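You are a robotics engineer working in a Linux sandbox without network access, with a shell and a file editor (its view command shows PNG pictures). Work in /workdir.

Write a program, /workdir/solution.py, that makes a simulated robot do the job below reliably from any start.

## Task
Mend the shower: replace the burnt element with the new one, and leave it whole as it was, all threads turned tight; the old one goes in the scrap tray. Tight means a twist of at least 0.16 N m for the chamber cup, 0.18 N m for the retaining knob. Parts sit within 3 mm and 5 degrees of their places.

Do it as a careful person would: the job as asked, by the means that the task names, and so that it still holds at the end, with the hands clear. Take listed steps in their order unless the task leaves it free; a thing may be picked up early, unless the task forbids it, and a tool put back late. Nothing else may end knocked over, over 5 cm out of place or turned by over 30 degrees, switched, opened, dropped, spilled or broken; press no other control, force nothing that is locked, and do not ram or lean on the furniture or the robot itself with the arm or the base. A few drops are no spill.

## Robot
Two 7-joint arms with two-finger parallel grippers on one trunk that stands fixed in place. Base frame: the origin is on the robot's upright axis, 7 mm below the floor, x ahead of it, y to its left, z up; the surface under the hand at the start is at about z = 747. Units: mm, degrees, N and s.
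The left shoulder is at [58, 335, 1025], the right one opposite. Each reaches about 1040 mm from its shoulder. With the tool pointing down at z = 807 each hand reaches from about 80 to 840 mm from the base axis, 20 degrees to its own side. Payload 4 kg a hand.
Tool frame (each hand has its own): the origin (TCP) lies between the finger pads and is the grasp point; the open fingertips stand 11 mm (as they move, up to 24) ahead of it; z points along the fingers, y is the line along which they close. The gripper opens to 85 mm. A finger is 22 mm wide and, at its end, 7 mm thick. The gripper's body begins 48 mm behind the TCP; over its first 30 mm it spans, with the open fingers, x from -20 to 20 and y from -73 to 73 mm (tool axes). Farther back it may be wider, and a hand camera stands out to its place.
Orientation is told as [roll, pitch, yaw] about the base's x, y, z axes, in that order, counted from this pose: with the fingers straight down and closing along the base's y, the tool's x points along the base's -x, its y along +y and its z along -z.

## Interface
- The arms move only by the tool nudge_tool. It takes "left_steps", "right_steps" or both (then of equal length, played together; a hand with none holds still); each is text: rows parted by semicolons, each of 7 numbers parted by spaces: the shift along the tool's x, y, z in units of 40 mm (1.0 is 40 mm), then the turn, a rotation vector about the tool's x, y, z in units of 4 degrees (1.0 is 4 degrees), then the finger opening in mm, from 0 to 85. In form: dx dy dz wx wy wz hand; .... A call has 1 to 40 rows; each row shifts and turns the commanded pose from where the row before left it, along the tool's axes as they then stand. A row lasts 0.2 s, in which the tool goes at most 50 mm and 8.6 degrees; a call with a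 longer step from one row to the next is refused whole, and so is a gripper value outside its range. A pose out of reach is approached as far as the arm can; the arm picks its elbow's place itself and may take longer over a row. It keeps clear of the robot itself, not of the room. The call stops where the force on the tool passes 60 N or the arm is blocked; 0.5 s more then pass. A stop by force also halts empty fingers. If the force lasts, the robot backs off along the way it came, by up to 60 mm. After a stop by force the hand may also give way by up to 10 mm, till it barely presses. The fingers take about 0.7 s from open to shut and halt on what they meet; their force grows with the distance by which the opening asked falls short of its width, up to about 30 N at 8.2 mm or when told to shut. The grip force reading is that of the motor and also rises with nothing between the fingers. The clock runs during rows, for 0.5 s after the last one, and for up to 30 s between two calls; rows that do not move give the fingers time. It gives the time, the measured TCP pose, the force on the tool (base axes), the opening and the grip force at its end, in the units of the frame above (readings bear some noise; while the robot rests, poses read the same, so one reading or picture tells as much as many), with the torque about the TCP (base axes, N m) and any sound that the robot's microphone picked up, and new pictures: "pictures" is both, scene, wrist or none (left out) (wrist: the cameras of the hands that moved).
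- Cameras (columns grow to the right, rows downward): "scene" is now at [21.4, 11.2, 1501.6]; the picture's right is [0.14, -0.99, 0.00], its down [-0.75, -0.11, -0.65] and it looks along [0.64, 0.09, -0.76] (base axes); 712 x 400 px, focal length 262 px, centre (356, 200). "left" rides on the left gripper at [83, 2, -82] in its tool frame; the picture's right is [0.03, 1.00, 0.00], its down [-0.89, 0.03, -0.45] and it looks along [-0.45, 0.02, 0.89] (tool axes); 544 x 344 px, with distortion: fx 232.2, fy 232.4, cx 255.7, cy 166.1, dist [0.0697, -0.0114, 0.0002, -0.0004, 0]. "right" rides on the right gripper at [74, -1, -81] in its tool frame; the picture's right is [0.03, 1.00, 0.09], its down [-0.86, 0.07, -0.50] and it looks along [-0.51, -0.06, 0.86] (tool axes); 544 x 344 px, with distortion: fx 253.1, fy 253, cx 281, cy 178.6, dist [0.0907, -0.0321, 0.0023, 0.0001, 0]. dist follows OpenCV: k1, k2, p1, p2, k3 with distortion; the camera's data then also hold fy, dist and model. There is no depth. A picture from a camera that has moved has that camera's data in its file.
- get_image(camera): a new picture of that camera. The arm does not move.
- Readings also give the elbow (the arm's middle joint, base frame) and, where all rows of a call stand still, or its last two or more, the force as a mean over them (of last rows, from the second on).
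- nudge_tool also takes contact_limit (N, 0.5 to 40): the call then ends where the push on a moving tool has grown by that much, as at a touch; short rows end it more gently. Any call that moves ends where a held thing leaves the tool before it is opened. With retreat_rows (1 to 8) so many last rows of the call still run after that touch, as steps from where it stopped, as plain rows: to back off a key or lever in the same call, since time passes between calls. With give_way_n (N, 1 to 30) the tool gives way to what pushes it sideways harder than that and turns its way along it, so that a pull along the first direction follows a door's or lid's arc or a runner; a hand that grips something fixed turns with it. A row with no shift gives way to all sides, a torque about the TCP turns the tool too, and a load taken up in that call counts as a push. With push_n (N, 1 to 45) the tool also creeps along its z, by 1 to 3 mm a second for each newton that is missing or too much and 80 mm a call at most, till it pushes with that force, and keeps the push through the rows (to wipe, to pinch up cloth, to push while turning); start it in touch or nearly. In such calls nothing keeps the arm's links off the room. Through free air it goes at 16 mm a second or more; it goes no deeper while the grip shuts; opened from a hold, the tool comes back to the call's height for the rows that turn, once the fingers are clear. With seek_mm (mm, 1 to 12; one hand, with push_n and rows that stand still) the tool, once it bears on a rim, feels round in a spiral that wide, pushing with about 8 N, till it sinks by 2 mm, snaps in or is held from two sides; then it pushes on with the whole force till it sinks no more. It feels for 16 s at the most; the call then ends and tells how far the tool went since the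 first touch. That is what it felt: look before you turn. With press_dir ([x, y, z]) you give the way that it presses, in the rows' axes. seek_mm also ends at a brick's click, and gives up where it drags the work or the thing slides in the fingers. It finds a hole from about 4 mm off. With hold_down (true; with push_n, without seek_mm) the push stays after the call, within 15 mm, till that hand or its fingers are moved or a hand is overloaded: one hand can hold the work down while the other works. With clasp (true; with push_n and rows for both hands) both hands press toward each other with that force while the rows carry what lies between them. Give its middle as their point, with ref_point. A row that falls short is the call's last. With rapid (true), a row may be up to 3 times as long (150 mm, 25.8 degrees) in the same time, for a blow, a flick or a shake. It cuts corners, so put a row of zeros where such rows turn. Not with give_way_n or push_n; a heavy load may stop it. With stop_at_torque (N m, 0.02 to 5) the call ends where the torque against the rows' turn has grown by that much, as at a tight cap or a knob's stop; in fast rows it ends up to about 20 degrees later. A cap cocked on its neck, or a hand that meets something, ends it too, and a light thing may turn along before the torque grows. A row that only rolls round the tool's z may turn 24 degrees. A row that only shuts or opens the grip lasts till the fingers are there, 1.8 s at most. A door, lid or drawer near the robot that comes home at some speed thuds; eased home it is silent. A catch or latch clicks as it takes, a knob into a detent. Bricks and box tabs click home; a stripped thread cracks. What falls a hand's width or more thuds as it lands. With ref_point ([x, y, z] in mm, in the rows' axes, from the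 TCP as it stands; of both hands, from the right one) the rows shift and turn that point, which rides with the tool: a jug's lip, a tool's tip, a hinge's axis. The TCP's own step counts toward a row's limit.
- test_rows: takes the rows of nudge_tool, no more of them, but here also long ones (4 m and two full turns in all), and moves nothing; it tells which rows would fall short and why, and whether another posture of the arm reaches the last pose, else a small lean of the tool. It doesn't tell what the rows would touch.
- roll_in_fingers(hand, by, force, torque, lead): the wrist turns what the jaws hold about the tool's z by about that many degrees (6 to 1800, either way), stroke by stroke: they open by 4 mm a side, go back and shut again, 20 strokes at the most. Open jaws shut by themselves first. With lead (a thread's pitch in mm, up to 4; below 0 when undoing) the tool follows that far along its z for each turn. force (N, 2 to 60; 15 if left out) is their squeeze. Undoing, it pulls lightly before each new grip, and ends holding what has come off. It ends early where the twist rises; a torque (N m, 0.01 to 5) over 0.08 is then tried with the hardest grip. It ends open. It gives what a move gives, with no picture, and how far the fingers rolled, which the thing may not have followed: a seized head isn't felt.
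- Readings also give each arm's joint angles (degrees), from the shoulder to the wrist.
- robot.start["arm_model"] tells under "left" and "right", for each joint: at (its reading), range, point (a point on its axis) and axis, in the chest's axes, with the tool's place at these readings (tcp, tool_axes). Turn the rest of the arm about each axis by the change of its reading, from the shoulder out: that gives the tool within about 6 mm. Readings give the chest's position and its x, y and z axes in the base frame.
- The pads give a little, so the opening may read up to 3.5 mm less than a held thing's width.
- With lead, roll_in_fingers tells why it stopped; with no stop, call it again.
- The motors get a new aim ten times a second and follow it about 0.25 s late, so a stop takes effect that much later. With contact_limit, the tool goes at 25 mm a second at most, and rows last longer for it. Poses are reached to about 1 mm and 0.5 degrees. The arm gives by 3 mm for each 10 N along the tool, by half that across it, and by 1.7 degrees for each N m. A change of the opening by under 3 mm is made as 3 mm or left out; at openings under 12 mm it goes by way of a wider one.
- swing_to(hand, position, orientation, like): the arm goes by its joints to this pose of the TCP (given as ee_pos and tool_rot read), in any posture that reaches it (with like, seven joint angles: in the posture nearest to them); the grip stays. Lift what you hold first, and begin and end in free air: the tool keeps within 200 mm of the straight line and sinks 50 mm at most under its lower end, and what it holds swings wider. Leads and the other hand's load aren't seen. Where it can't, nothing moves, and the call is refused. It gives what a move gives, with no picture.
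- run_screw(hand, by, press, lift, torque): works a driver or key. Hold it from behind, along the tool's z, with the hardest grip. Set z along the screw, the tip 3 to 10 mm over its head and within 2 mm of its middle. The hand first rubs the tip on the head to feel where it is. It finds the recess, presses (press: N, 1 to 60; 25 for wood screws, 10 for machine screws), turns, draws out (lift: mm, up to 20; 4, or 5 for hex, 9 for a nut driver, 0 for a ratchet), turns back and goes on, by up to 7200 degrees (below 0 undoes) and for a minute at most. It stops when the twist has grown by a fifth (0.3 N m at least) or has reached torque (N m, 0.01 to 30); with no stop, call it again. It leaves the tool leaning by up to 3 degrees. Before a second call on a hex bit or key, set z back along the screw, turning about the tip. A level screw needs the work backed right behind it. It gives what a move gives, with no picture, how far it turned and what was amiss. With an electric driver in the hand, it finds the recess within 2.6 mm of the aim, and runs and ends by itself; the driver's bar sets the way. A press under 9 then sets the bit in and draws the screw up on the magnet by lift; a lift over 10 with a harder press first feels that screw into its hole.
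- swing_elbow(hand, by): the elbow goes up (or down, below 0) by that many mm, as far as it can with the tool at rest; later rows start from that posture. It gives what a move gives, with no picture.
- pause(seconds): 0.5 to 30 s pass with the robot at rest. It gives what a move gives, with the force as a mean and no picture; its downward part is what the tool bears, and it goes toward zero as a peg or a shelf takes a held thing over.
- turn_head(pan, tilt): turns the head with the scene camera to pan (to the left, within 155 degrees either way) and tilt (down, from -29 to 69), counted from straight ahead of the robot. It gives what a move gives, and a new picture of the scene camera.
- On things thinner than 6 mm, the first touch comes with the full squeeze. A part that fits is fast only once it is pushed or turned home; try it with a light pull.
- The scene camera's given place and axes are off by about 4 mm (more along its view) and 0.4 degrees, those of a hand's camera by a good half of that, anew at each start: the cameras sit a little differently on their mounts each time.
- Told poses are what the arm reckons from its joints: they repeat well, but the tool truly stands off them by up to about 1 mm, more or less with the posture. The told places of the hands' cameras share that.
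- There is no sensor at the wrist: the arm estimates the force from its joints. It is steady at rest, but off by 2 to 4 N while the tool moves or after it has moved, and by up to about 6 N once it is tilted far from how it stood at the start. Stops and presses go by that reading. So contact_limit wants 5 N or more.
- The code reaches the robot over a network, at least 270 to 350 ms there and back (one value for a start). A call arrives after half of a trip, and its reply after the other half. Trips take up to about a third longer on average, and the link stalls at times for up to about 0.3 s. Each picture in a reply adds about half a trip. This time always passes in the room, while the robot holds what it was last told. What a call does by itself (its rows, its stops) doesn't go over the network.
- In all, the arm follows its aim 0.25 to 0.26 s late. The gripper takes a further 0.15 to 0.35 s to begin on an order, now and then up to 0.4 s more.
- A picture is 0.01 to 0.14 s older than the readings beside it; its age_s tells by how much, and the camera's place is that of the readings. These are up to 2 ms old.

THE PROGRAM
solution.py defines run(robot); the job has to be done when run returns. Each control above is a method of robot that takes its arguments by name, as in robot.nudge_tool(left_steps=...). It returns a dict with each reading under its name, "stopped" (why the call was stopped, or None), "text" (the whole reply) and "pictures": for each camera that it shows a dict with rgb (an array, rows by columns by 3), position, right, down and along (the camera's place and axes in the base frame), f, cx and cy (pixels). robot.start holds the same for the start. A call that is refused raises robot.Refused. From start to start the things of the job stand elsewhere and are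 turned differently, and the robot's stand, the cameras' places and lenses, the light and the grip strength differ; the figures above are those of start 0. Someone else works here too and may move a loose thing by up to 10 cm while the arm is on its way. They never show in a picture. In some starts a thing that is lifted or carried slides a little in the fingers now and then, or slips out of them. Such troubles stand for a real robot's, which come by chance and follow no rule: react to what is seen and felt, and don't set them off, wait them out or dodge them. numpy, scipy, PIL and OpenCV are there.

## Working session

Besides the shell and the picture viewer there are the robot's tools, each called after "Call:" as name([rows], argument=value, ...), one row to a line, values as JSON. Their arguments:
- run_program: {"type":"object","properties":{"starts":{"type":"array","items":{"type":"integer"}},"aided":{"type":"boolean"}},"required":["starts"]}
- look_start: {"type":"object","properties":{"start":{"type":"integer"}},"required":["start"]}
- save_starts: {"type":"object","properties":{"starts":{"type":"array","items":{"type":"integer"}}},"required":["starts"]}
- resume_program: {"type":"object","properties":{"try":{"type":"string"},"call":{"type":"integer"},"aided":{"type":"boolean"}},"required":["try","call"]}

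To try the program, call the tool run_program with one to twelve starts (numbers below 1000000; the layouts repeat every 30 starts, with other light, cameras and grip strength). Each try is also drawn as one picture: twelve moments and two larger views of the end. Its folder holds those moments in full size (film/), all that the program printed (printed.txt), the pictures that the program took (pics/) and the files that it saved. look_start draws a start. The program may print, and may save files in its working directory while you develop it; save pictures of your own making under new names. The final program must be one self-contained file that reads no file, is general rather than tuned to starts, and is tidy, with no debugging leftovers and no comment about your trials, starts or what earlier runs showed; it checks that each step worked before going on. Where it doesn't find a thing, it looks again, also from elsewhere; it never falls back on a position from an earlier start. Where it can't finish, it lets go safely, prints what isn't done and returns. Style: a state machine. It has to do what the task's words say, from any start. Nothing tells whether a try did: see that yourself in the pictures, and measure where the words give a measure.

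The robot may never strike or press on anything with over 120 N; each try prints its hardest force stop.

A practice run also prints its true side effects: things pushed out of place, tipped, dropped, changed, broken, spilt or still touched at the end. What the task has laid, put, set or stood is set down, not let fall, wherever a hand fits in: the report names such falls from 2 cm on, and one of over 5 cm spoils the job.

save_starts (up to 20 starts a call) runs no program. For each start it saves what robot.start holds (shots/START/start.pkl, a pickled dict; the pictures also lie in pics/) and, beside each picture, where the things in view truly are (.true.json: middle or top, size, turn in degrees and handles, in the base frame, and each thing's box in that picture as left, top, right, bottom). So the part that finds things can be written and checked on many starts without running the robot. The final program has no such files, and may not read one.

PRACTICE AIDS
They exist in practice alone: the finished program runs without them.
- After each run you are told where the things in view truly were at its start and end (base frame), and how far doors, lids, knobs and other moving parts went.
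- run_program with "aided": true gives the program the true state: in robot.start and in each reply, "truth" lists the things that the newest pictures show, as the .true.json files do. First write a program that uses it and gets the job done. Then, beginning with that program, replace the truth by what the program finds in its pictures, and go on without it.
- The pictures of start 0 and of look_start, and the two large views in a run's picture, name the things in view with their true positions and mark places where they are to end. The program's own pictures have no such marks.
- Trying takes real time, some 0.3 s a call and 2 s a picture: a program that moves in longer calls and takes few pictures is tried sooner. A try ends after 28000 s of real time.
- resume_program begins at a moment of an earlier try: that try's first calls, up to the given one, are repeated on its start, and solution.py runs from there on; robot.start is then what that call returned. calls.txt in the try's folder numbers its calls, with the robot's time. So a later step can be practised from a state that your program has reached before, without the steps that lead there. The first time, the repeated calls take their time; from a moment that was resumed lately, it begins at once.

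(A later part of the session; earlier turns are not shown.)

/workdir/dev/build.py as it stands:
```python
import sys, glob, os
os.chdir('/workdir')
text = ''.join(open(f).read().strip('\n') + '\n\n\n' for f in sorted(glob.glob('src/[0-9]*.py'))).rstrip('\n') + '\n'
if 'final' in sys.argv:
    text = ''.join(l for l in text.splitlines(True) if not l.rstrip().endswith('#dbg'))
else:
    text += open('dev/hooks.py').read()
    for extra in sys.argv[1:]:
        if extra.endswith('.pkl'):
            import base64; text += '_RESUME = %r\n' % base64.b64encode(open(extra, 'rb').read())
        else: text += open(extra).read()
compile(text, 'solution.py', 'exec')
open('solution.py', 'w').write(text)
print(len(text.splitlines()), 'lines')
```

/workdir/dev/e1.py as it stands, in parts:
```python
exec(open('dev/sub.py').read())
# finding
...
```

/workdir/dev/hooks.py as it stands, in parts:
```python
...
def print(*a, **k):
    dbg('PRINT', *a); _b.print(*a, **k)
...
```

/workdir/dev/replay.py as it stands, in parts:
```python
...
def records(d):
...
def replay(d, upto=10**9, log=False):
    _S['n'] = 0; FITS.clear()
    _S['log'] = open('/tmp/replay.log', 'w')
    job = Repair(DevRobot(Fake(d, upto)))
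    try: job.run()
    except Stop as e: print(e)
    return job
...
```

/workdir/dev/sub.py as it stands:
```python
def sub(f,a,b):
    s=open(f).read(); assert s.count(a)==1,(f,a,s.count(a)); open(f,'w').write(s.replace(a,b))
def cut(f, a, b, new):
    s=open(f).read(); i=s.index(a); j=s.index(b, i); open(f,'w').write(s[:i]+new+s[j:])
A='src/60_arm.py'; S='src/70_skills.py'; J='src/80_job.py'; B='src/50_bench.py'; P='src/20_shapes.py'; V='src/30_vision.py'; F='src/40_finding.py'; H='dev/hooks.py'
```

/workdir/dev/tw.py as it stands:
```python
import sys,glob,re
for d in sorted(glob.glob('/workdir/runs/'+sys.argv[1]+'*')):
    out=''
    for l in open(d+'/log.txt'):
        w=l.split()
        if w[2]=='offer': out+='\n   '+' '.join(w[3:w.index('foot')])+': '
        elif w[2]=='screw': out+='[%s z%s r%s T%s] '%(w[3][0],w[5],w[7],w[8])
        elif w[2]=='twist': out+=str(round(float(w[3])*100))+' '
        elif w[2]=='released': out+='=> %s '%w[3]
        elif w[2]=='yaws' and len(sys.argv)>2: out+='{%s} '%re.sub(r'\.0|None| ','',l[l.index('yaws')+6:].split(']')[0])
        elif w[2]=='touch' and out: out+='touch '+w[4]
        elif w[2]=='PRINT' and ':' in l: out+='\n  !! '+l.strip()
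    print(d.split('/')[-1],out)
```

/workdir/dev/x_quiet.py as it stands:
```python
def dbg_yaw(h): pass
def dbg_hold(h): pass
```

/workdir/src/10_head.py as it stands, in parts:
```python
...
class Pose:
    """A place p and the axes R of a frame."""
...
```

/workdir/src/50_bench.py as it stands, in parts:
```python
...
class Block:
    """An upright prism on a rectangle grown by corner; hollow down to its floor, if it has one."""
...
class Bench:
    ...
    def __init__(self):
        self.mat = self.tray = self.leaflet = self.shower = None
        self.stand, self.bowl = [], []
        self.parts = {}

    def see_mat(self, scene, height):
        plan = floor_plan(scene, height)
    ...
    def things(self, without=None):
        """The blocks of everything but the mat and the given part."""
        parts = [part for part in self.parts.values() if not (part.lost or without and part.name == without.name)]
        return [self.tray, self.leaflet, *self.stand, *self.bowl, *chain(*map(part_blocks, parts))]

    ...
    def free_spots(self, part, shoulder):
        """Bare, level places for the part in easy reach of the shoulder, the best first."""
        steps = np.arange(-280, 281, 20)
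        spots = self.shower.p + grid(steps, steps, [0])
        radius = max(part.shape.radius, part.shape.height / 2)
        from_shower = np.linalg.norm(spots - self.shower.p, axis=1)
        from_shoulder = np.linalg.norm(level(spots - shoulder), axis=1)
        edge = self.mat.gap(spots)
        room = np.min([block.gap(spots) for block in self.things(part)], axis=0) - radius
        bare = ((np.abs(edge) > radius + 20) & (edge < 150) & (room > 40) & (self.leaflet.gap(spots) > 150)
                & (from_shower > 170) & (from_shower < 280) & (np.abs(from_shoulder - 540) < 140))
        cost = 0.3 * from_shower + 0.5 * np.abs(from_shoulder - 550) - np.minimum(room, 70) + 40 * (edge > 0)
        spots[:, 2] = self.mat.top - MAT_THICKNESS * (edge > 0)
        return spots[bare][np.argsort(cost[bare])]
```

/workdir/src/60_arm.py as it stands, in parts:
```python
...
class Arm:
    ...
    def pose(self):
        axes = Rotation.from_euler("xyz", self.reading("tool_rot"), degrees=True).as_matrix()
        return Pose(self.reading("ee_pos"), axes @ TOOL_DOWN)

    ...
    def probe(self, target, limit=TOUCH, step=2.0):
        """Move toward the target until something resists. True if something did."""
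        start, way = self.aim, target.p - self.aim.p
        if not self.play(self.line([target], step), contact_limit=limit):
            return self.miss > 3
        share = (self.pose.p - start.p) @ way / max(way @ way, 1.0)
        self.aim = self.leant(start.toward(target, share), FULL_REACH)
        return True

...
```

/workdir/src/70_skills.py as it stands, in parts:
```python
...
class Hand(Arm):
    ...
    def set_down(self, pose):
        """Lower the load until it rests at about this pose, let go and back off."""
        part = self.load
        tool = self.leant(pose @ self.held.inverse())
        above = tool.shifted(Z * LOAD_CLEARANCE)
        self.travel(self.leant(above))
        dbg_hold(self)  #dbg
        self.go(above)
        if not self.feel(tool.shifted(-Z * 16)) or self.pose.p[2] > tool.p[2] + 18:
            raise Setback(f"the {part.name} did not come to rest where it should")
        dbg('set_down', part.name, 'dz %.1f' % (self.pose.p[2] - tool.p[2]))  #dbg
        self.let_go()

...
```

View /workdir/runs/036_start180/film.png

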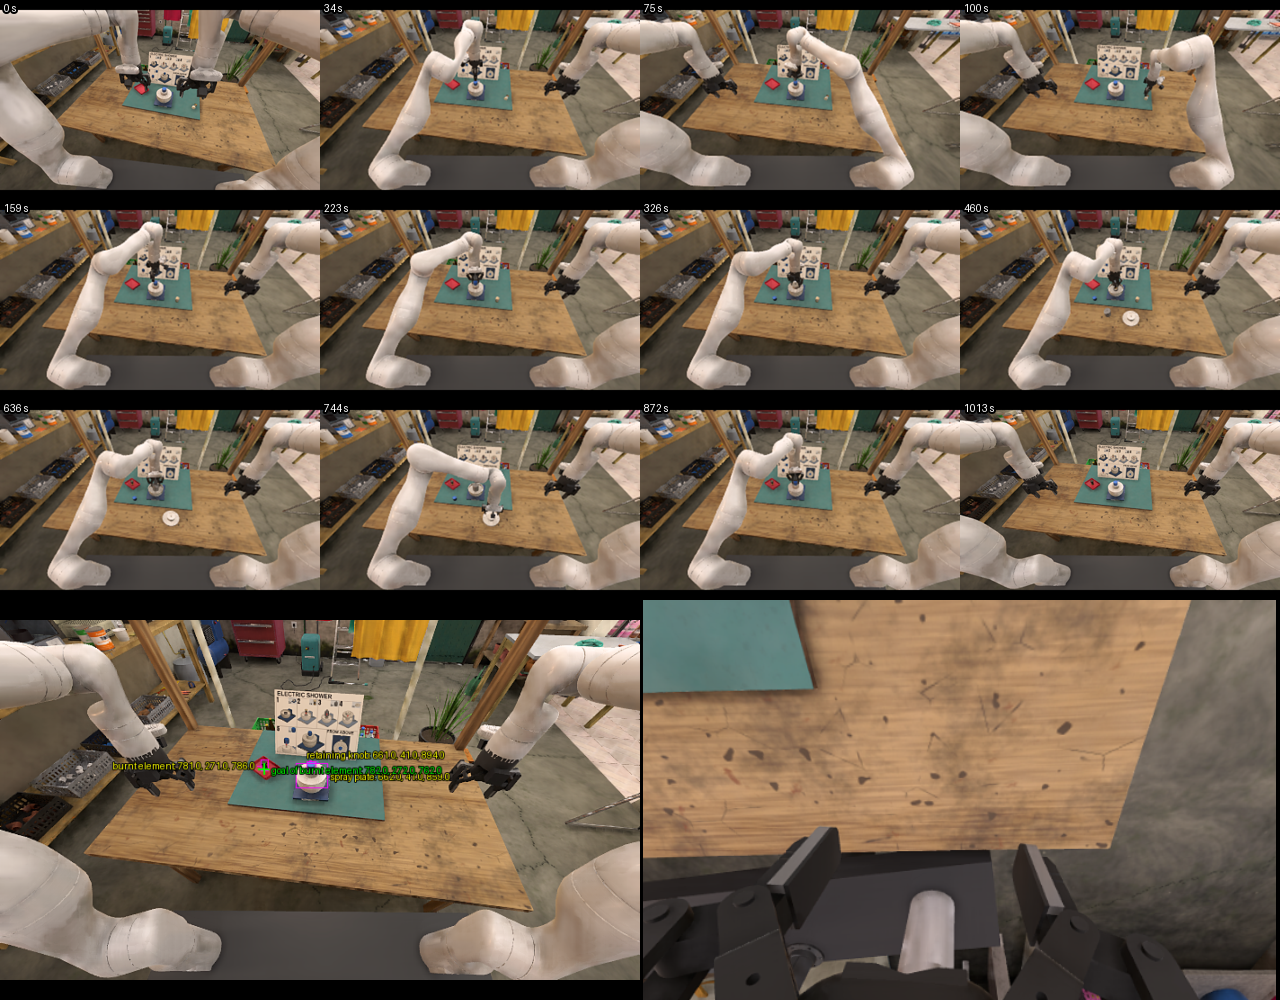

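```bash
cd /workdir && for p in "new element" cup cover plate knob; do echo "$p: $(grep -h "offer $p" runs/036_*/log.txt | sed 's/.*over \([-0-9.]*\) .*/\1/' | tr '\n' ' ')"; done; echo "set_down: $(grep -h "set_down" runs/036_*/log.txt | awk '{print $NF}' | sort -n | tr '\n' ' ')"; echo "touch: $(grep -h " touch height" runs/036_*/log.txt | awk '{if (substr($1,2)+0>40) print $NF}' | sort -n | tr '\n' ' ')"; dev/l 036_start185 | grep "cover\|survey\|see_sh" | cut -c1-150; dev/l 036_start180 | grep -B4 -A6 slipped | cut -c1-170
```

```text
new element: 1.5 1.7 0.8 1.4 1.2 0.6 1.6 0.3 1.8 0.2 10.1 1.6 
cup: 4.2 6.0 4.8 3.5 5.6 
cover: 8.3 11.8 7.9 11.3 5.0 5.4 5.8 7.3 
plate: -0.3 0.7 27.3 -0.5 1.4 
knob: 5.0 5.8 6.8 5.1 8.1 
set_down: -2.0 -1.9 -1.5 -1.0 -1.0 -0.9 -0.9 -0.8 -0.7 -0.6 -0.4 -0.4 -0.2 -0.2 -0.2 -0.2 -0.1 -0.0 0.0 0.0 0.1 0.1 0.1 0.2 0.2 0.3 0.3 0.3 0.4 0.5 0.5 0.5 0.6 0.7 0.8 0.8 1.0 1.0 1.1 1.2 1.2 1.3 1.3 1.4 1.4 1.5 1.5 1.6 1.9 2.3 2.4 2.4 2.5 2.5 2.6 3.7 6.4 
touch: -0.91 -0.71 -0.63 -0.41 -0.19 -0.17 -0.09 0.02 0.06 0.12 0.21 0.21 0.22 0.23 0.24 0.42 0.53 0.55 0.67 0.76 0.81 0.82 0.96 0.96 1.01 1.32 1.34 1.83 1.86 
[17 49] survey [665.7  -73.13 878.03] scale 0.931 0.931 D 115.5 [ 0.51 -1.73 -1.51] [207.86 201.3  173.19] sup 0.91  
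[32 84] survey [664.56 -74.55 879.96] scale 0.932 0.932 D 115.6 [1.24 1.75 4.43] [218.18 193.54 190.87] sup 0.92  
[57 152] see_shower [ 0.44 -0.08  0.19] sup 1.00 holes 56 
[81 226] set_down cover dz 0.2
[88 239] see_shower [-0.3  -0.16  1.67] sup 1.00 holes 0 
[93 252] see_shower [-0.06 -0.13  1.53] sup 1.00 holes 0 
[114 301] see_shower [-0.42  0.31  1.55] sup 1.00 holes 0 
[145 364] see_shower [ 0.65 -0.29  1.6 ] sup 1.00 holes 0 
[149 374] measure cover [444.98  63.35 771.79] [0. 0. 1.] sup 0.87 holes 56 [0.79, 0.77] 
[153 384] shut cover w-width -0.3 off [ 0.1   0.92 37.11]
[157 390] shut cover w-width -0.3 off [ 1.03 -0.12 37.51]
[161 405] offer cover over 11.3 foot off [ 0.   -0.68  0.  ]
[162 422] offer sought cover over 10.9 foot off [-4.97 -0.6   0.  ]
[167 433] PRINT close_shower: the cover does not find its way in
[171 443] set_down cover dz 0.1
[182 468] see_shower [-0.33  0.19  1.79] sup 1.00 holes 0 
[186 478] measure cover [ 602.88 -272.08  782.25] [0. 0. 1.] sup 0.96 holes 56 [0.82, 0.8] 
[190 489] shut cover w-width -0.3 off [ 0.51 -0.37 38.55]
[194 494] shut cover w-width -0.3 off [ 0.14  0.05 38.65]
[198 512] offer cover over 5.0 foot off [ 0.49 -0.04  0.  ]
[234 579] PRINT The cover took a twist of 0.66 N m.
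[246 602] see_shower [-0.17  0.13  1.75] sup 1.00 holes 57 
[268 686] shows char [np.float32(0.018609442), np.float32(0.015376081)]
[272 695] measure plate [420.85 -78.69 766.87] [0. 0. 1.] sup 0.93 holes 56 [0.87, 0.87] 
[276 706] shut plate w-width -1.7 off [-0.7   1.44 19.44]
[280 712] shut plate w-width -1.7 off [-1.36 -1.   19.34]
[281 714] PRINT close_shower: the plate slipped out of the fingers
[285 725] STATE close_shower
[292 740] measure plate [420.58 -80.5  766.81] [0. 0. 1.] sup 0.92 holes 56 [0.89, 0.86] 
[296 751] shut plate w-width -2.1 off [ 0.37  0.02 20.39]
[300 758] shut plate w-width -2.1 off [ 0.5  -0.12 19.99]
[305 775] offer plate over -0.3 foot off [ 0.85 -0.25  0.  ]
[307 778] STATE close_shower
```

```bash
cd /workdir && cat > /tmp/e.py <<'EOF'
exec(open('dev/sub.py').read())
sub(A, "            return self.miss > 3\n", "            return abs(self.pose.p[2] - target.p[2]) > 3\n")
sub(A, '"""Move toward the target until something resists. True if something did."""', '"""Move up or down toward the target until something resists. True if something did."""')
EOF
python3 /tmp/e.py; python3 dev/tw.py 036 | sed 's/\[F[^]]*\] /./g' | cut -c1-250
```

```text
036_start180 
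   new element over 1.5: touch 1.32
   cup over 4.2: ..[T z0.8 r-107 T-0.05] 17 23 24 24 23 22 23 25 75 => 0.67 touch -0.91
  !! [281 714] PRINT close_shower: the plate slipped out of the fingers
   plate over -0.3: 
   knob over 5.0: ....[T z2.0 r-73 T0.03] 1 4 3 3 2 -2 -2 0 3 => 0.04 ...[T z1.0 r-146 T-0.18] 27 29 34 36 44 47 => 0.40 touch -0.17
036_start181 
   new element over 1.7: touch 1.34
   cover over 8.3: ..[T z3.2 r-4 T-0.5] 24 32 30 34 33 36 34 34 30 32 31 27 25 29 26 27 25 25 31 38 40 42 43 45 49 => 0.42 touch 0.82
036_start182 
   new element over 0.8: touch 0.53
   cover over 11.8: 
   sought cover over 6.2: ..[T z1.0 r40 T-0.08] 23 40 37 39 42 45 48 => 0.50 touch -0.19
036_start183 
   new element over 1.4: touch 0.96
   cover over 7.9: ..[T z-0.0 r41 T-0.17] 13 20 33 29 34 26 39 45 49 => 0.53 touch 0.76
036_start184 
   new element over 1.2: touch 1.83
   cup over 6.0: ..[T z-0.2 r33 T-0.18] 27 32 28 34 34 26 27 75 => 0.76 touch 0.21
   plate over 0.7: 
   knob over 5.8: .......[T z1.3 r-98 T-0.33] 27 32 49 => 0.41 touch 0.67
036_start185 
   new element over 0.6: touch 0.22
   cover over 11.3: 
   sought cover over 10.9: 
  !! [167 433] PRINT close_shower: the cover does not find its way in
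   cover over 5.0: ..[T z1.0 r-44 T-0.24] 17 18 14 19 9 10 20 15 10 => 0.12 23 26 33 22 17 20 20 29 32 43 50 => 0.66 touch -0.09
036_start186 
   new element over 1.6: touch 0.96
   cup over 4.8: ..[T z1.6 r-120 T-0.4] 19 30 36 33 31 30 29 33 35 48 => 0.40 touch -0.63
   plate over 27.3: 
   sought plate over 0.6: 
   knob over 6.8: ......[T z1.4 r38 T-0.36] 22 20 23 25 24 27 25 31 31 25 23 30 23 21 18 18 24 24 27 23 13 15 17 15 9 => 0.26 21 30 33 38 36 33 40 39 52 => 0.49 touch 0.12
036_start187 
   new element over 0.3: touch 0.24
   cover over 5.4: ..[T z-0.0 r24 T-0.38] 19 34 53 => 0.30 25 47 => 0.62 touch -0.41
036_start188 
   new element over 1.8: touch 0.81
   cover over 5.8: ..[T z0.9 r-42 T-0.13] 34 51 => 0.48 touch 0.06
036_start189 
   new element over 0.2: touch 0.42
   cup over 3.5: ..[T z1.5 r-126 T0.0] 20 62 => 0.65 touch -0.71
   plate over -0.5: 
   knob over 5.1: ......[T z1.9 r-134 T-0.18] 28 30 30 46 => 0.42 touch 0.02
036_start190 
   new element over 10.1: 
   sought new element over 3.6: touch 0.55
   cover over 7.3: ..[T z-0.7 r105 T0.11] 30 59 => 0.61 touch 0.21
036_start191 
   new element over 1.6: touch 1.86
   cup over 5.6: ..[T z0.5 r2 T-0.31] 30 36 34 36 84 => 0.80 touch 0.23
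   plate over 1.4: 
   knob over 8.1: ........[T z1.3 r67 T0.07] 56 => 0.61 touch 1.01
```

```bash
cd /workdir && grep -oh "heard: .*" runs/0[23]*/log.txt | cut -c1-40 | sort | uniq -c | sort -rn | head; cat > /tmp/t.py <<'EOF'
exec(open('/workdir/dev/replay.py').read())
last=None
for n,(name,k,r) in enumerate(records('runs/023_start111')):
    for t in r.get('truth',[]):
        if t['name']=='retaining knob' and n>100:
            print(n, round(r.get('time_s',0)), t['centre'], t['yaw'], t['tilt'], end=' | ')
EOF
python3 /tmp/t.py | cut -c1-1500; dev/l 023_start111 320 327 | grep -v "track\|guess" | cut -c1-150
```

```text
     77 heard: pop
     68 heard: snap
     41 heard: thud
119 0 [619.0, -33.0, 906.0] 72.0 1 | 121 0 [620.0, -33.0, 952.0] 72.0 0 | 123 0 [520.0, -173.0, 780.0] 57.0 0 | 130 0 [520.0, -173.0, 765.0] 56.0 0 | 132 0 [520.0, -173.0, 765.0] 56.0 0 | 137 0 [520.0, -173.0, 765.0] 56.0 0 | 140 0 [520.0, -173.0, 765.0] 56.0 0 | 147 0 [520.0, -173.0, 765.0] 56.0 0 | 149 0 [520.0, -173.0, 765.0] 56.0 0 | 170 0 [520.0, -173.0, 765.0] 56.0 0 | 173 0 [520.0, -173.0, 765.0] 56.0 0 | 180 0 [520.0, -173.0, 765.0] 56.0 0 | 182 0 [520.0, -173.0, 765.0] 56.0 0 | 185 0 [520.0, -173.0, 765.0] 56.0 0 | 187 0 [520.0, -173.0, 765.0] 56.0 0 | 192 0 [520.0, -173.0, 765.0] 56.0 0 | 195 0 [520.0, -173.0, 765.0] 56.0 0 | 197 0 [520.0, -173.0, 765.0] 56.0 0 | 204 0 [520.0, -173.0, 765.0] 56.0 0 | 207 0 [520.0, -173.0, 765.0] 56.0 0 | 209 0 [520.0, -173.0, 765.0] 56.0 0 | 211 0 [520.0, -173.0, 765.0] 56.0 0 | 213 0 [520.0, -173.0, 765.0] 56.0 0 | 222 0 [520.0, -173.0, 765.0] 56.0 0 | 224 0 [520.0, -173.0, 765.0] 56.0 0 | 238 0 [520.0, -173.0, 765.0] 56.0 0 | 240 0 [520.0, -173.0, 765.0] 56.0 0 | 242 0 [520.0, -173.0, 765.0] 56.0 0 | 244 0 [520.0, -173.0, 765.0] 56.0 0 | 253 0 [520.0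, -173.0, 765.0] 56.0 0 | 255 0 [520.0, -173.0, 765.0] 56.0 0 | 295 0 [520.0, -173.0, 765.0] 56.0 0 | 297 0 [520.0, -173.0, 765.0] 56.0 0 | 299 0 [520.0, -173.0, 765.0] 56.0 0 | 301 0 [520.0, -173.0, 765.0] 56.0 0 | 310 0 [520.0, -173.0, 765.0] 56.0 0 | 312 0 [520.0, -173.0, 765.0] 56.0 0 | 320 0 [520.0, -173.0, 765.0] 56.0 0 | 322 0 [520.0, -173.0, 765.0] 56.0 0 | 324 0 [520.0, -173.0
[320 768]   . get_image {'camera': 'right'}
[321 772]   . nudge r 8  p [620.3, -33.8, 950.1] r [0.2, -0.2, -71.9] F [-0.3, 0.9, 1.3] Tz -0.07 w 85.0 0.1 j [16, 54, -37, 46, 29, 86, 67] 
[322 772]   . get_image {'camera': 'right'}
[322 772] see_shower [ 0.07 -0.21  0.3 ] sup 1.00 holes 57 T:[640.0, -40.0, 791.0] yaw -109.0 tilt 0 z [751.0, 831.0] size 154.0
[322 772] shows blue [np.float32(0.0017852313), np.float32(0.0018668801)]
[323 778]   . nudge r 23  p [520.5, -173.1, 828.3] r [-0.1, 0.0, 153.8] F [-1.5, 0.3, 0.8] Tz -0.2 w 85.0 0.0 j [15, 38, -6, 96, 5, 46, -49] 
[324 778]   . get_image {'camera': 'right'}
[325 783]   . nudge r 16  p [520.4, -173.6, 828.4] r [0.0, -0.1, 63.6] F [0.7, 0.2, -0.5] Tz -0.12 w 85.0 0.0 j [31, 39, 20, 96, -17, 48, -121] 
[326 783]   . get_image {'camera': 'right'}
[326 783]    free fit [ 519.29 -173.77  764.04] [ 0.04 -0.01  1.  ] sup 0.44
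[326 783] measure knob [ 518.72 -173.42  762.88] [0. 0. 1.] sup 0.40 holes 0 [0.61, 0.06] T:[555.0, -228.0, 765.0] yaw 53.0 tilt 0 z [751.0, 779.0] si
[327 785]   . nudge r 5  p [519.6, -173.4, 828.1] r [0.0, -0.1, 48.7] F [-0.3, 0.6, 0.8] Tz -0.15 w 85.0 0.0 j [33, 39, 23, 97, -19, 48, -133] 
```

```bash
cd /workdir && cat > /tmp/e.py <<'EOF'
exec(open('dev/sub.py').read())
sub(B, "        self.parts = {}\n", "        self.parts = {}\n        self.shunned = []       # blocks round the spots where something could not be set down\n")
sub(B, "for block in self.things(part)], axis=0) - radius", "for block in self.things(part) + self.shunned], axis=0) - radius")
sub(S, '''tool.p[2] + 18:
''', '''tool.p[2] + 18:
            self.bench.shunned.append(Block(Pose(pose.p), (0, 0), pose.p[2], part.shape.radius))
''')
EOF
python3 /tmp/e.py; python3 dev/build.py dev/x_quiet.py
```

```text
1858 lines
```

Call:
run_program(starts=[192,193,194,195,196,197,198,199,200,201,202,203])

```text
start 192: the program ran to its end; ended at 530 s after 218 calls; force stops 0; side effects: none; picture: runs/037_start192/film.png
truly, at the start (base frame, mm): spray plate middle [624.0, 31.0, 844.0], turned -77.0 degrees; new element middle [573.0, -208.0, 761.0], turned -82.0 degrees; retaining knob middle [624.0, 31.0, 877.0], turned -77.0 degrees; scrap tray top [725.0, 265.0, 752.0], turned -130.0 degrees; clamped shower body middle [644.0, 35.0, 786.0], turned -77.0 degrees
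truly, at the end (base frame, mm): spray plate middle [624.0, 30.0, 844.0], turned 74.0 degrees; retaining knob middle [624.0, 31.0, 877.0], turned 53.0 degrees; burnt element middle [725.0, 266.0, 774.0], turned 164.0 degrees; scrap tray top [725.0, 265.0, 752.0], turned -130.0 degrees; scrap tray middle [725.0, 265.0, 759.0], turned -130.0 degrees
The cover took a twist of 0.39 N m.
The shower is mended.
t=530 calls=218

start 193: the program ran to its end; ended at 1117 s after 422 calls; force stops 0; side effects: none; picture: runs/037_start193/film.png
truly, at the start (base frame, mm): spray plate middle [680.0, -33.0, 859.0], turned -95.0 degrees; new element middle [733.0, -178.0, 775.0], turned -122.0 degrees; retaining knob middle [680.0, -33.0, 893.0], turned -95.0 degrees; scrap tray top [777.0, 211.0, 765.0], turned -176.0 degrees; clamped shower body middle [701.0, -35.0, 801.0], turned -95.0 degrees
truly, at the end (base frame, mm): spray plate middle [681.0, -32.0, 859.0], turned -141.0 degrees; retaining knob middle [681.0, -32.0, 893.0], turned -91.0 degrees; burnt element middle [781.0, 211.0, 788.0], turned 56.0 degrees; scrap tray top [777.0, 212.0, 765.0], turned -176.0 degrees
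The cup took a twist of 0.48 N m.
The knob took a twist of 0.37 N m.
The shower is mended.
t=1117 calls=422

start 194: the program ran to its end; ended at 1062 s after 430 calls; force stops 0; side effects: none; picture: runs/037_start194/film.png
truly, at the start (base frame, mm): spray plate middle [629.0, 70.0, 848.0], turned -102.0 degrees; new element middle [598.0, -82.0, 769.0], turned -10.0 degrees; retaining knob middle [629.0, 70.0, 880.0], turned -102.0 degrees; scrap tray top [737.0, 274.0, 760.0], turned -11.0 degrees; clamped shower body middle [649.0, 66.0, 792.0], turned -102.0 degrees
truly, at the end (base frame, mm): spray plate middle [630.0, 70.0, 848.0], turned -103.0 degrees; retaining knob middle [630.0, 70.0, 880.0], turned -27.0 degrees; burnt element middle [738.0, 273.0, 781.0], turned 140.0 degrees; scrap tray top [737.0, 274.0, 760.0], turned -11.0 degrees; scrap tray middle [737.0, 274.0, 767.0], turned -11.0 degrees
The cup took a twist of 0.52 N m.
The knob took a twist of 0.53 N m.
The shower is mended.
t=1062 calls=430

start 195: the program ran to its end; ended at 556 s after 248 calls; force stops 0; side effects: none; picture: runs/037_start195/film.png
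truly, at the start (base frame, mm): spray plate middle [602.0, 11.0, 849.0], turned -80.0 degrees; new element middle [649.0, -226.0, 760.0], turned -87.0 degrees; retaining knob middle [602.0, 11.0, 885.0], turned -80.0 degrees; scrap tray top [729.0, 215.0, 750.0], turned 78.0 degrees; clamped shower body middle [623.0, 14.0, 787.0], turned -80.0 degrees
truly, at the end (base frame, mm): spray plate middle [602.0, 11.0, 849.0], turned -179.0 degrees; retaining knob middle [602.0, 11.0, 885.0], turned 176.0 degrees; burnt element middle [728.0, 215.0, 774.0], turned -125.0 degrees; scrap tray top [729.0, 215.0, 750.0], turned 78.0 degrees
The cover took a twist of 0.56 N m.
The shower is mended.
t=556 calls=248

start 196: the program ran to its end; ended at 981 s after 378 calls; force stops 0; side effects: none; picture: runs/037_start196/film.png
truly, at the start (base frame, mm): spray plate middle [628.0, -26.0, 839.0], turned -79.0 degrees; new element middle [700.0, -160.0, 758.0], turned -129.0 degrees; retaining knob middle [628.0, -26.0, 872.0], turned -79.0 degrees; scrap tray top [760.0, 223.0, 749.0], turned -62.0 degrees; clamped shower body middle [648.0, -22.0, 783.0], turned -79.0 degrees
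truly, at the end (base frame, mm): spray plate middle [628.0, -26.0, 839.0], turned -111.0 degrees; retaining knob middle [628.0, -26.0, 872.0], turned 89.0 degrees; burnt element middle [759.0, 223.0, 771.0], turned 86.0 degrees; scrap tray top [760.0, 223.0, 749.0], turned -62.0 degrees
The cup took a twist of 0.63 N m.
The knob took a twist of 0.50 N m.
The shower is mended.
t=981 calls=378

start 197: the program ran to its end; ended at 512 s after 212 calls; force stops 0; side effects: none; picture: runs/037_start197/film.png
truly, at the start (base frame, mm): spray plate middle [618.0, 35.0, 851.0], turned -104.0 degrees; new element middle [571.0, -217.0, 768.0], turned -46.0 degrees; retaining knob middle [618.0, 35.0, 885.0], turned -104.0 degrees; scrap tray top [696.0, 266.0, 759.0], turned -40.0 degrees; clamped shower body middle [638.0, 30.0, 793.0], turned -104.0 degrees
truly, at the end (base frame, mm): spray plate middle [619.0, 35.0, 851.0], turned 101.0 degrees; retaining knob middle [618.0, 35.0, 885.0], turned 88.0 degrees; burnt element middle [696.0, 265.0, 782.0], turned -149.0 degrees; scrap tray top [696.0, 266.0, 759.0], turned -40.0 degrees; scrap tray middle [696.0, 266.0, 766.0], turned -40.0 degrees
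The cover took a twist of 0.48 N m.
The shower is mended.
t=512 calls=212

start 198: the program ran to its end; ended at 1066 s after 398 calls; force stops 0; side effects: none; picture: runs/037_start198/film.png
truly, at the start (base frame, mm): spray plate middle [618.0, -36.0, 855.0], turned -82.0 degrees; new element middle [470.0, -203.0, 762.0], turned 179.0 degrees; retaining knob middle [618.0, -36.0, 888.0], turned -82.0 degrees; scrap tray top [737.0, 215.0, 765.0], turned 103.0 degrees
truly, at the end (base frame, mm): spray plate middle [378.0, 103.0, 769.0], turned -46.0 degrees; new element middle [592.0, -29.0, 844.0], turned -106.0 degrees; chamber cup middle [590.0, -213.0, 799.0], turned -63.0 degrees; retaining knob middle [518.0, 104.0, 774.0], turned -126.0 degrees; burnt element middle [737.0, 214.0, 787.0], turned 98.0 degrees; scrap tray top [737.0, 215.0, 765.0], turned 103.0 degrees
close_shower: the cup does not come off the shower with a light pull
close_shower: the cup slipped out of the fingers
close_shower: the cup does not find its way in
close_shower: the shower is not where it was
close_shower: the shower is not where it was
close_shower: the shower is not where it was
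close_shower: the shower is not where it was
close_shower: the shower is not where it was
Not done: leave the shower closed and tight
t=1066 calls=398

start 199: the program ran to its end; ended at 1028 s after 428 calls; force stops 0; side effects: none; picture: runs/037_start199/film.png
truly, at the start (base frame, mm): spray plate middle [646.0, -33.0, 837.0], turned -110.0 degrees; new element middle [718.0, -204.0, 758.0], turned -143.0 degrees; retaining knob middle [646.0, -33.0, 869.0], turned -110.0 degrees; scrap tray top [790.0, 202.0, 749.0], turned -103.0 degrees; clamped shower body middle [664.0, -39.0, 782.0], turned -110.0 degrees
truly, at the end (base frame, mm): spray plate middle [646.0, -33.0, 837.0], turned -154.0 degrees; retaining knob middle [646.0, -33.0, 869.0], turned -56.0 degrees; burnt element middle [785.0, 204.0, 771.0], turned -35.0 degrees; scrap tray top [791.0, 202.0, 749.0], turned -103.0 degrees
The cup took a twist of 0.55 N m.
The knob took a twist of 0.39 N m.
The shower is mended.
t=1028 calls=428

start 200: the program ran to its end; ended at 1019 s after 390 calls; force stops 0; side effects: none; picture: runs/037_start200/film.png
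truly, at the start (base frame, mm): spray plate middle [674.0, -29.0, 841.0], turned -84.0 degrees; new element middle [678.0, -184.0, 759.0], turned -120.0 degrees; retaining knob middle [674.0, -29.0, 874.0], turned -84.0 degrees; scrap tray top [759.0, 189.0, 750.0], turned 93.0 degrees
truly, at the end (base frame, mm): spray plate middle [674.0, -29.0, 841.0], turned -86.0 degrees; new element middle [674.0, -29.0, 828.0], turned -90.0 degrees; chamber cup middle [674.0, -29.0, 844.0], turned -30.0 degrees; retaining knob middle [674.0, -29.0, 874.0], turned 70.0 degrees; burnt element middle [762.0, 188.0, 772.0], turned 146.0 degrees; scrap tray top [760.0, 189.0, 750.0], turned 93.0 degrees
The cup took a twist of 0.51 N m.
The knob took a twist of 0.44 N m.
The shower is mended.
t=1018 calls=390

start 201: the program ran to its end; ended at 1084 s after 420 calls; force stops 0; side effects: none; picture: runs/037_start201/film.png
truly, at the start (base frame, mm): spray plate middle [619.0, -33.0, 851.0], turned -109.0 degrees; new element middle [650.0, -279.0, 765.0], turned 64.0 degrees; retaining knob middle [619.0, -33.0, 886.0], turned -109.0 degrees; scrap tray top [718.0, 165.0, 754.0], turned -132.0 degrees; clamped shower body middle [640.0, -40.0, 791.0], turned -109.0 degrees
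truly, at the end (base frame, mm): spray plate middle [619.0, -33.0, 851.0], turned -142.0 degrees; retaining knob middle [620.0, -33.0, 886.0], turned 138.0 degrees; burnt element middle [718.0, 164.0, 778.0], turned -168.0 degrees; scrap tray top [718.0, 165.0, 754.0], turned -132.0 degrees
The cup took a twist of 0.52 N m.
The knob took a twist of 0.52 N m.
The shower is mended.
t=1084 calls=420

start 202: the program ran to its end; ended at 553 s after 210 calls; force stops 0; side effects: none; picture: runs/037_start202/film.png
truly, at the start (base frame, mm): spray plate middle [628.0, 106.0, 845.0], turned -83.0 degrees; new element middle [682.0, -57.0, 756.0], turned -137.0 degrees; retaining knob middle [628.0, 106.0, 880.0], turned -83.0 degrees; scrap tray top [724.0, 328.0, 746.0], turned -168.0 degrees; clamped shower body middle [650.0, 109.0, 783.0], turned -83.0 degrees
truly, at the end (base frame, mm): spray plate middle [627.0, 107.0, 845.0], turned -10.0 degrees; retaining knob middle [628.0, 106.0, 880.0], turned -15.0 degrees; burnt element middle [725.0, 329.0, 770.0], turned 157.0 degrees; scrap tray top [724.0, 328.0, 746.0], turned -168.0 degrees; scrap tray middle [724.0, 328.0, 753.0], turned -168.0 degrees
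The cover took a twist of 0.50 N m.
The shower is mended.
t=553 calls=210

start 203: the program ran to its end; ended at 530 s after 215 calls; force stops 0; side effects: none; picture: runs/037_start203/film.png
truly, at the start (base frame, mm): spray plate middle [652.0, 55.0, 857.0], turned -85.0 degrees; new element middle [628.0, -213.0, 769.0], turned 158.0 degrees; retaining knob middle [652.0, 55.0, 892.0], turned -85.0 degrees; scrap tray top [759.0, 272.0, 759.0], turned 178.0 degrees
truly, at the end (base frame, mm): spray plate middle [652.0, 55.0, 857.0], turned -170.0 degrees; retaining knob middle [652.0, 55.0, 892.0], turned -178.0 degrees; burnt element middle [758.0, 272.0, 783.0], turned 126.0 degrees; scrap tray top [759.0, 272.0, 759.0], turned 178.0 degrees
The cover took a twist of 0.57 N m.
The shower is mended.
t=530 calls=215
```

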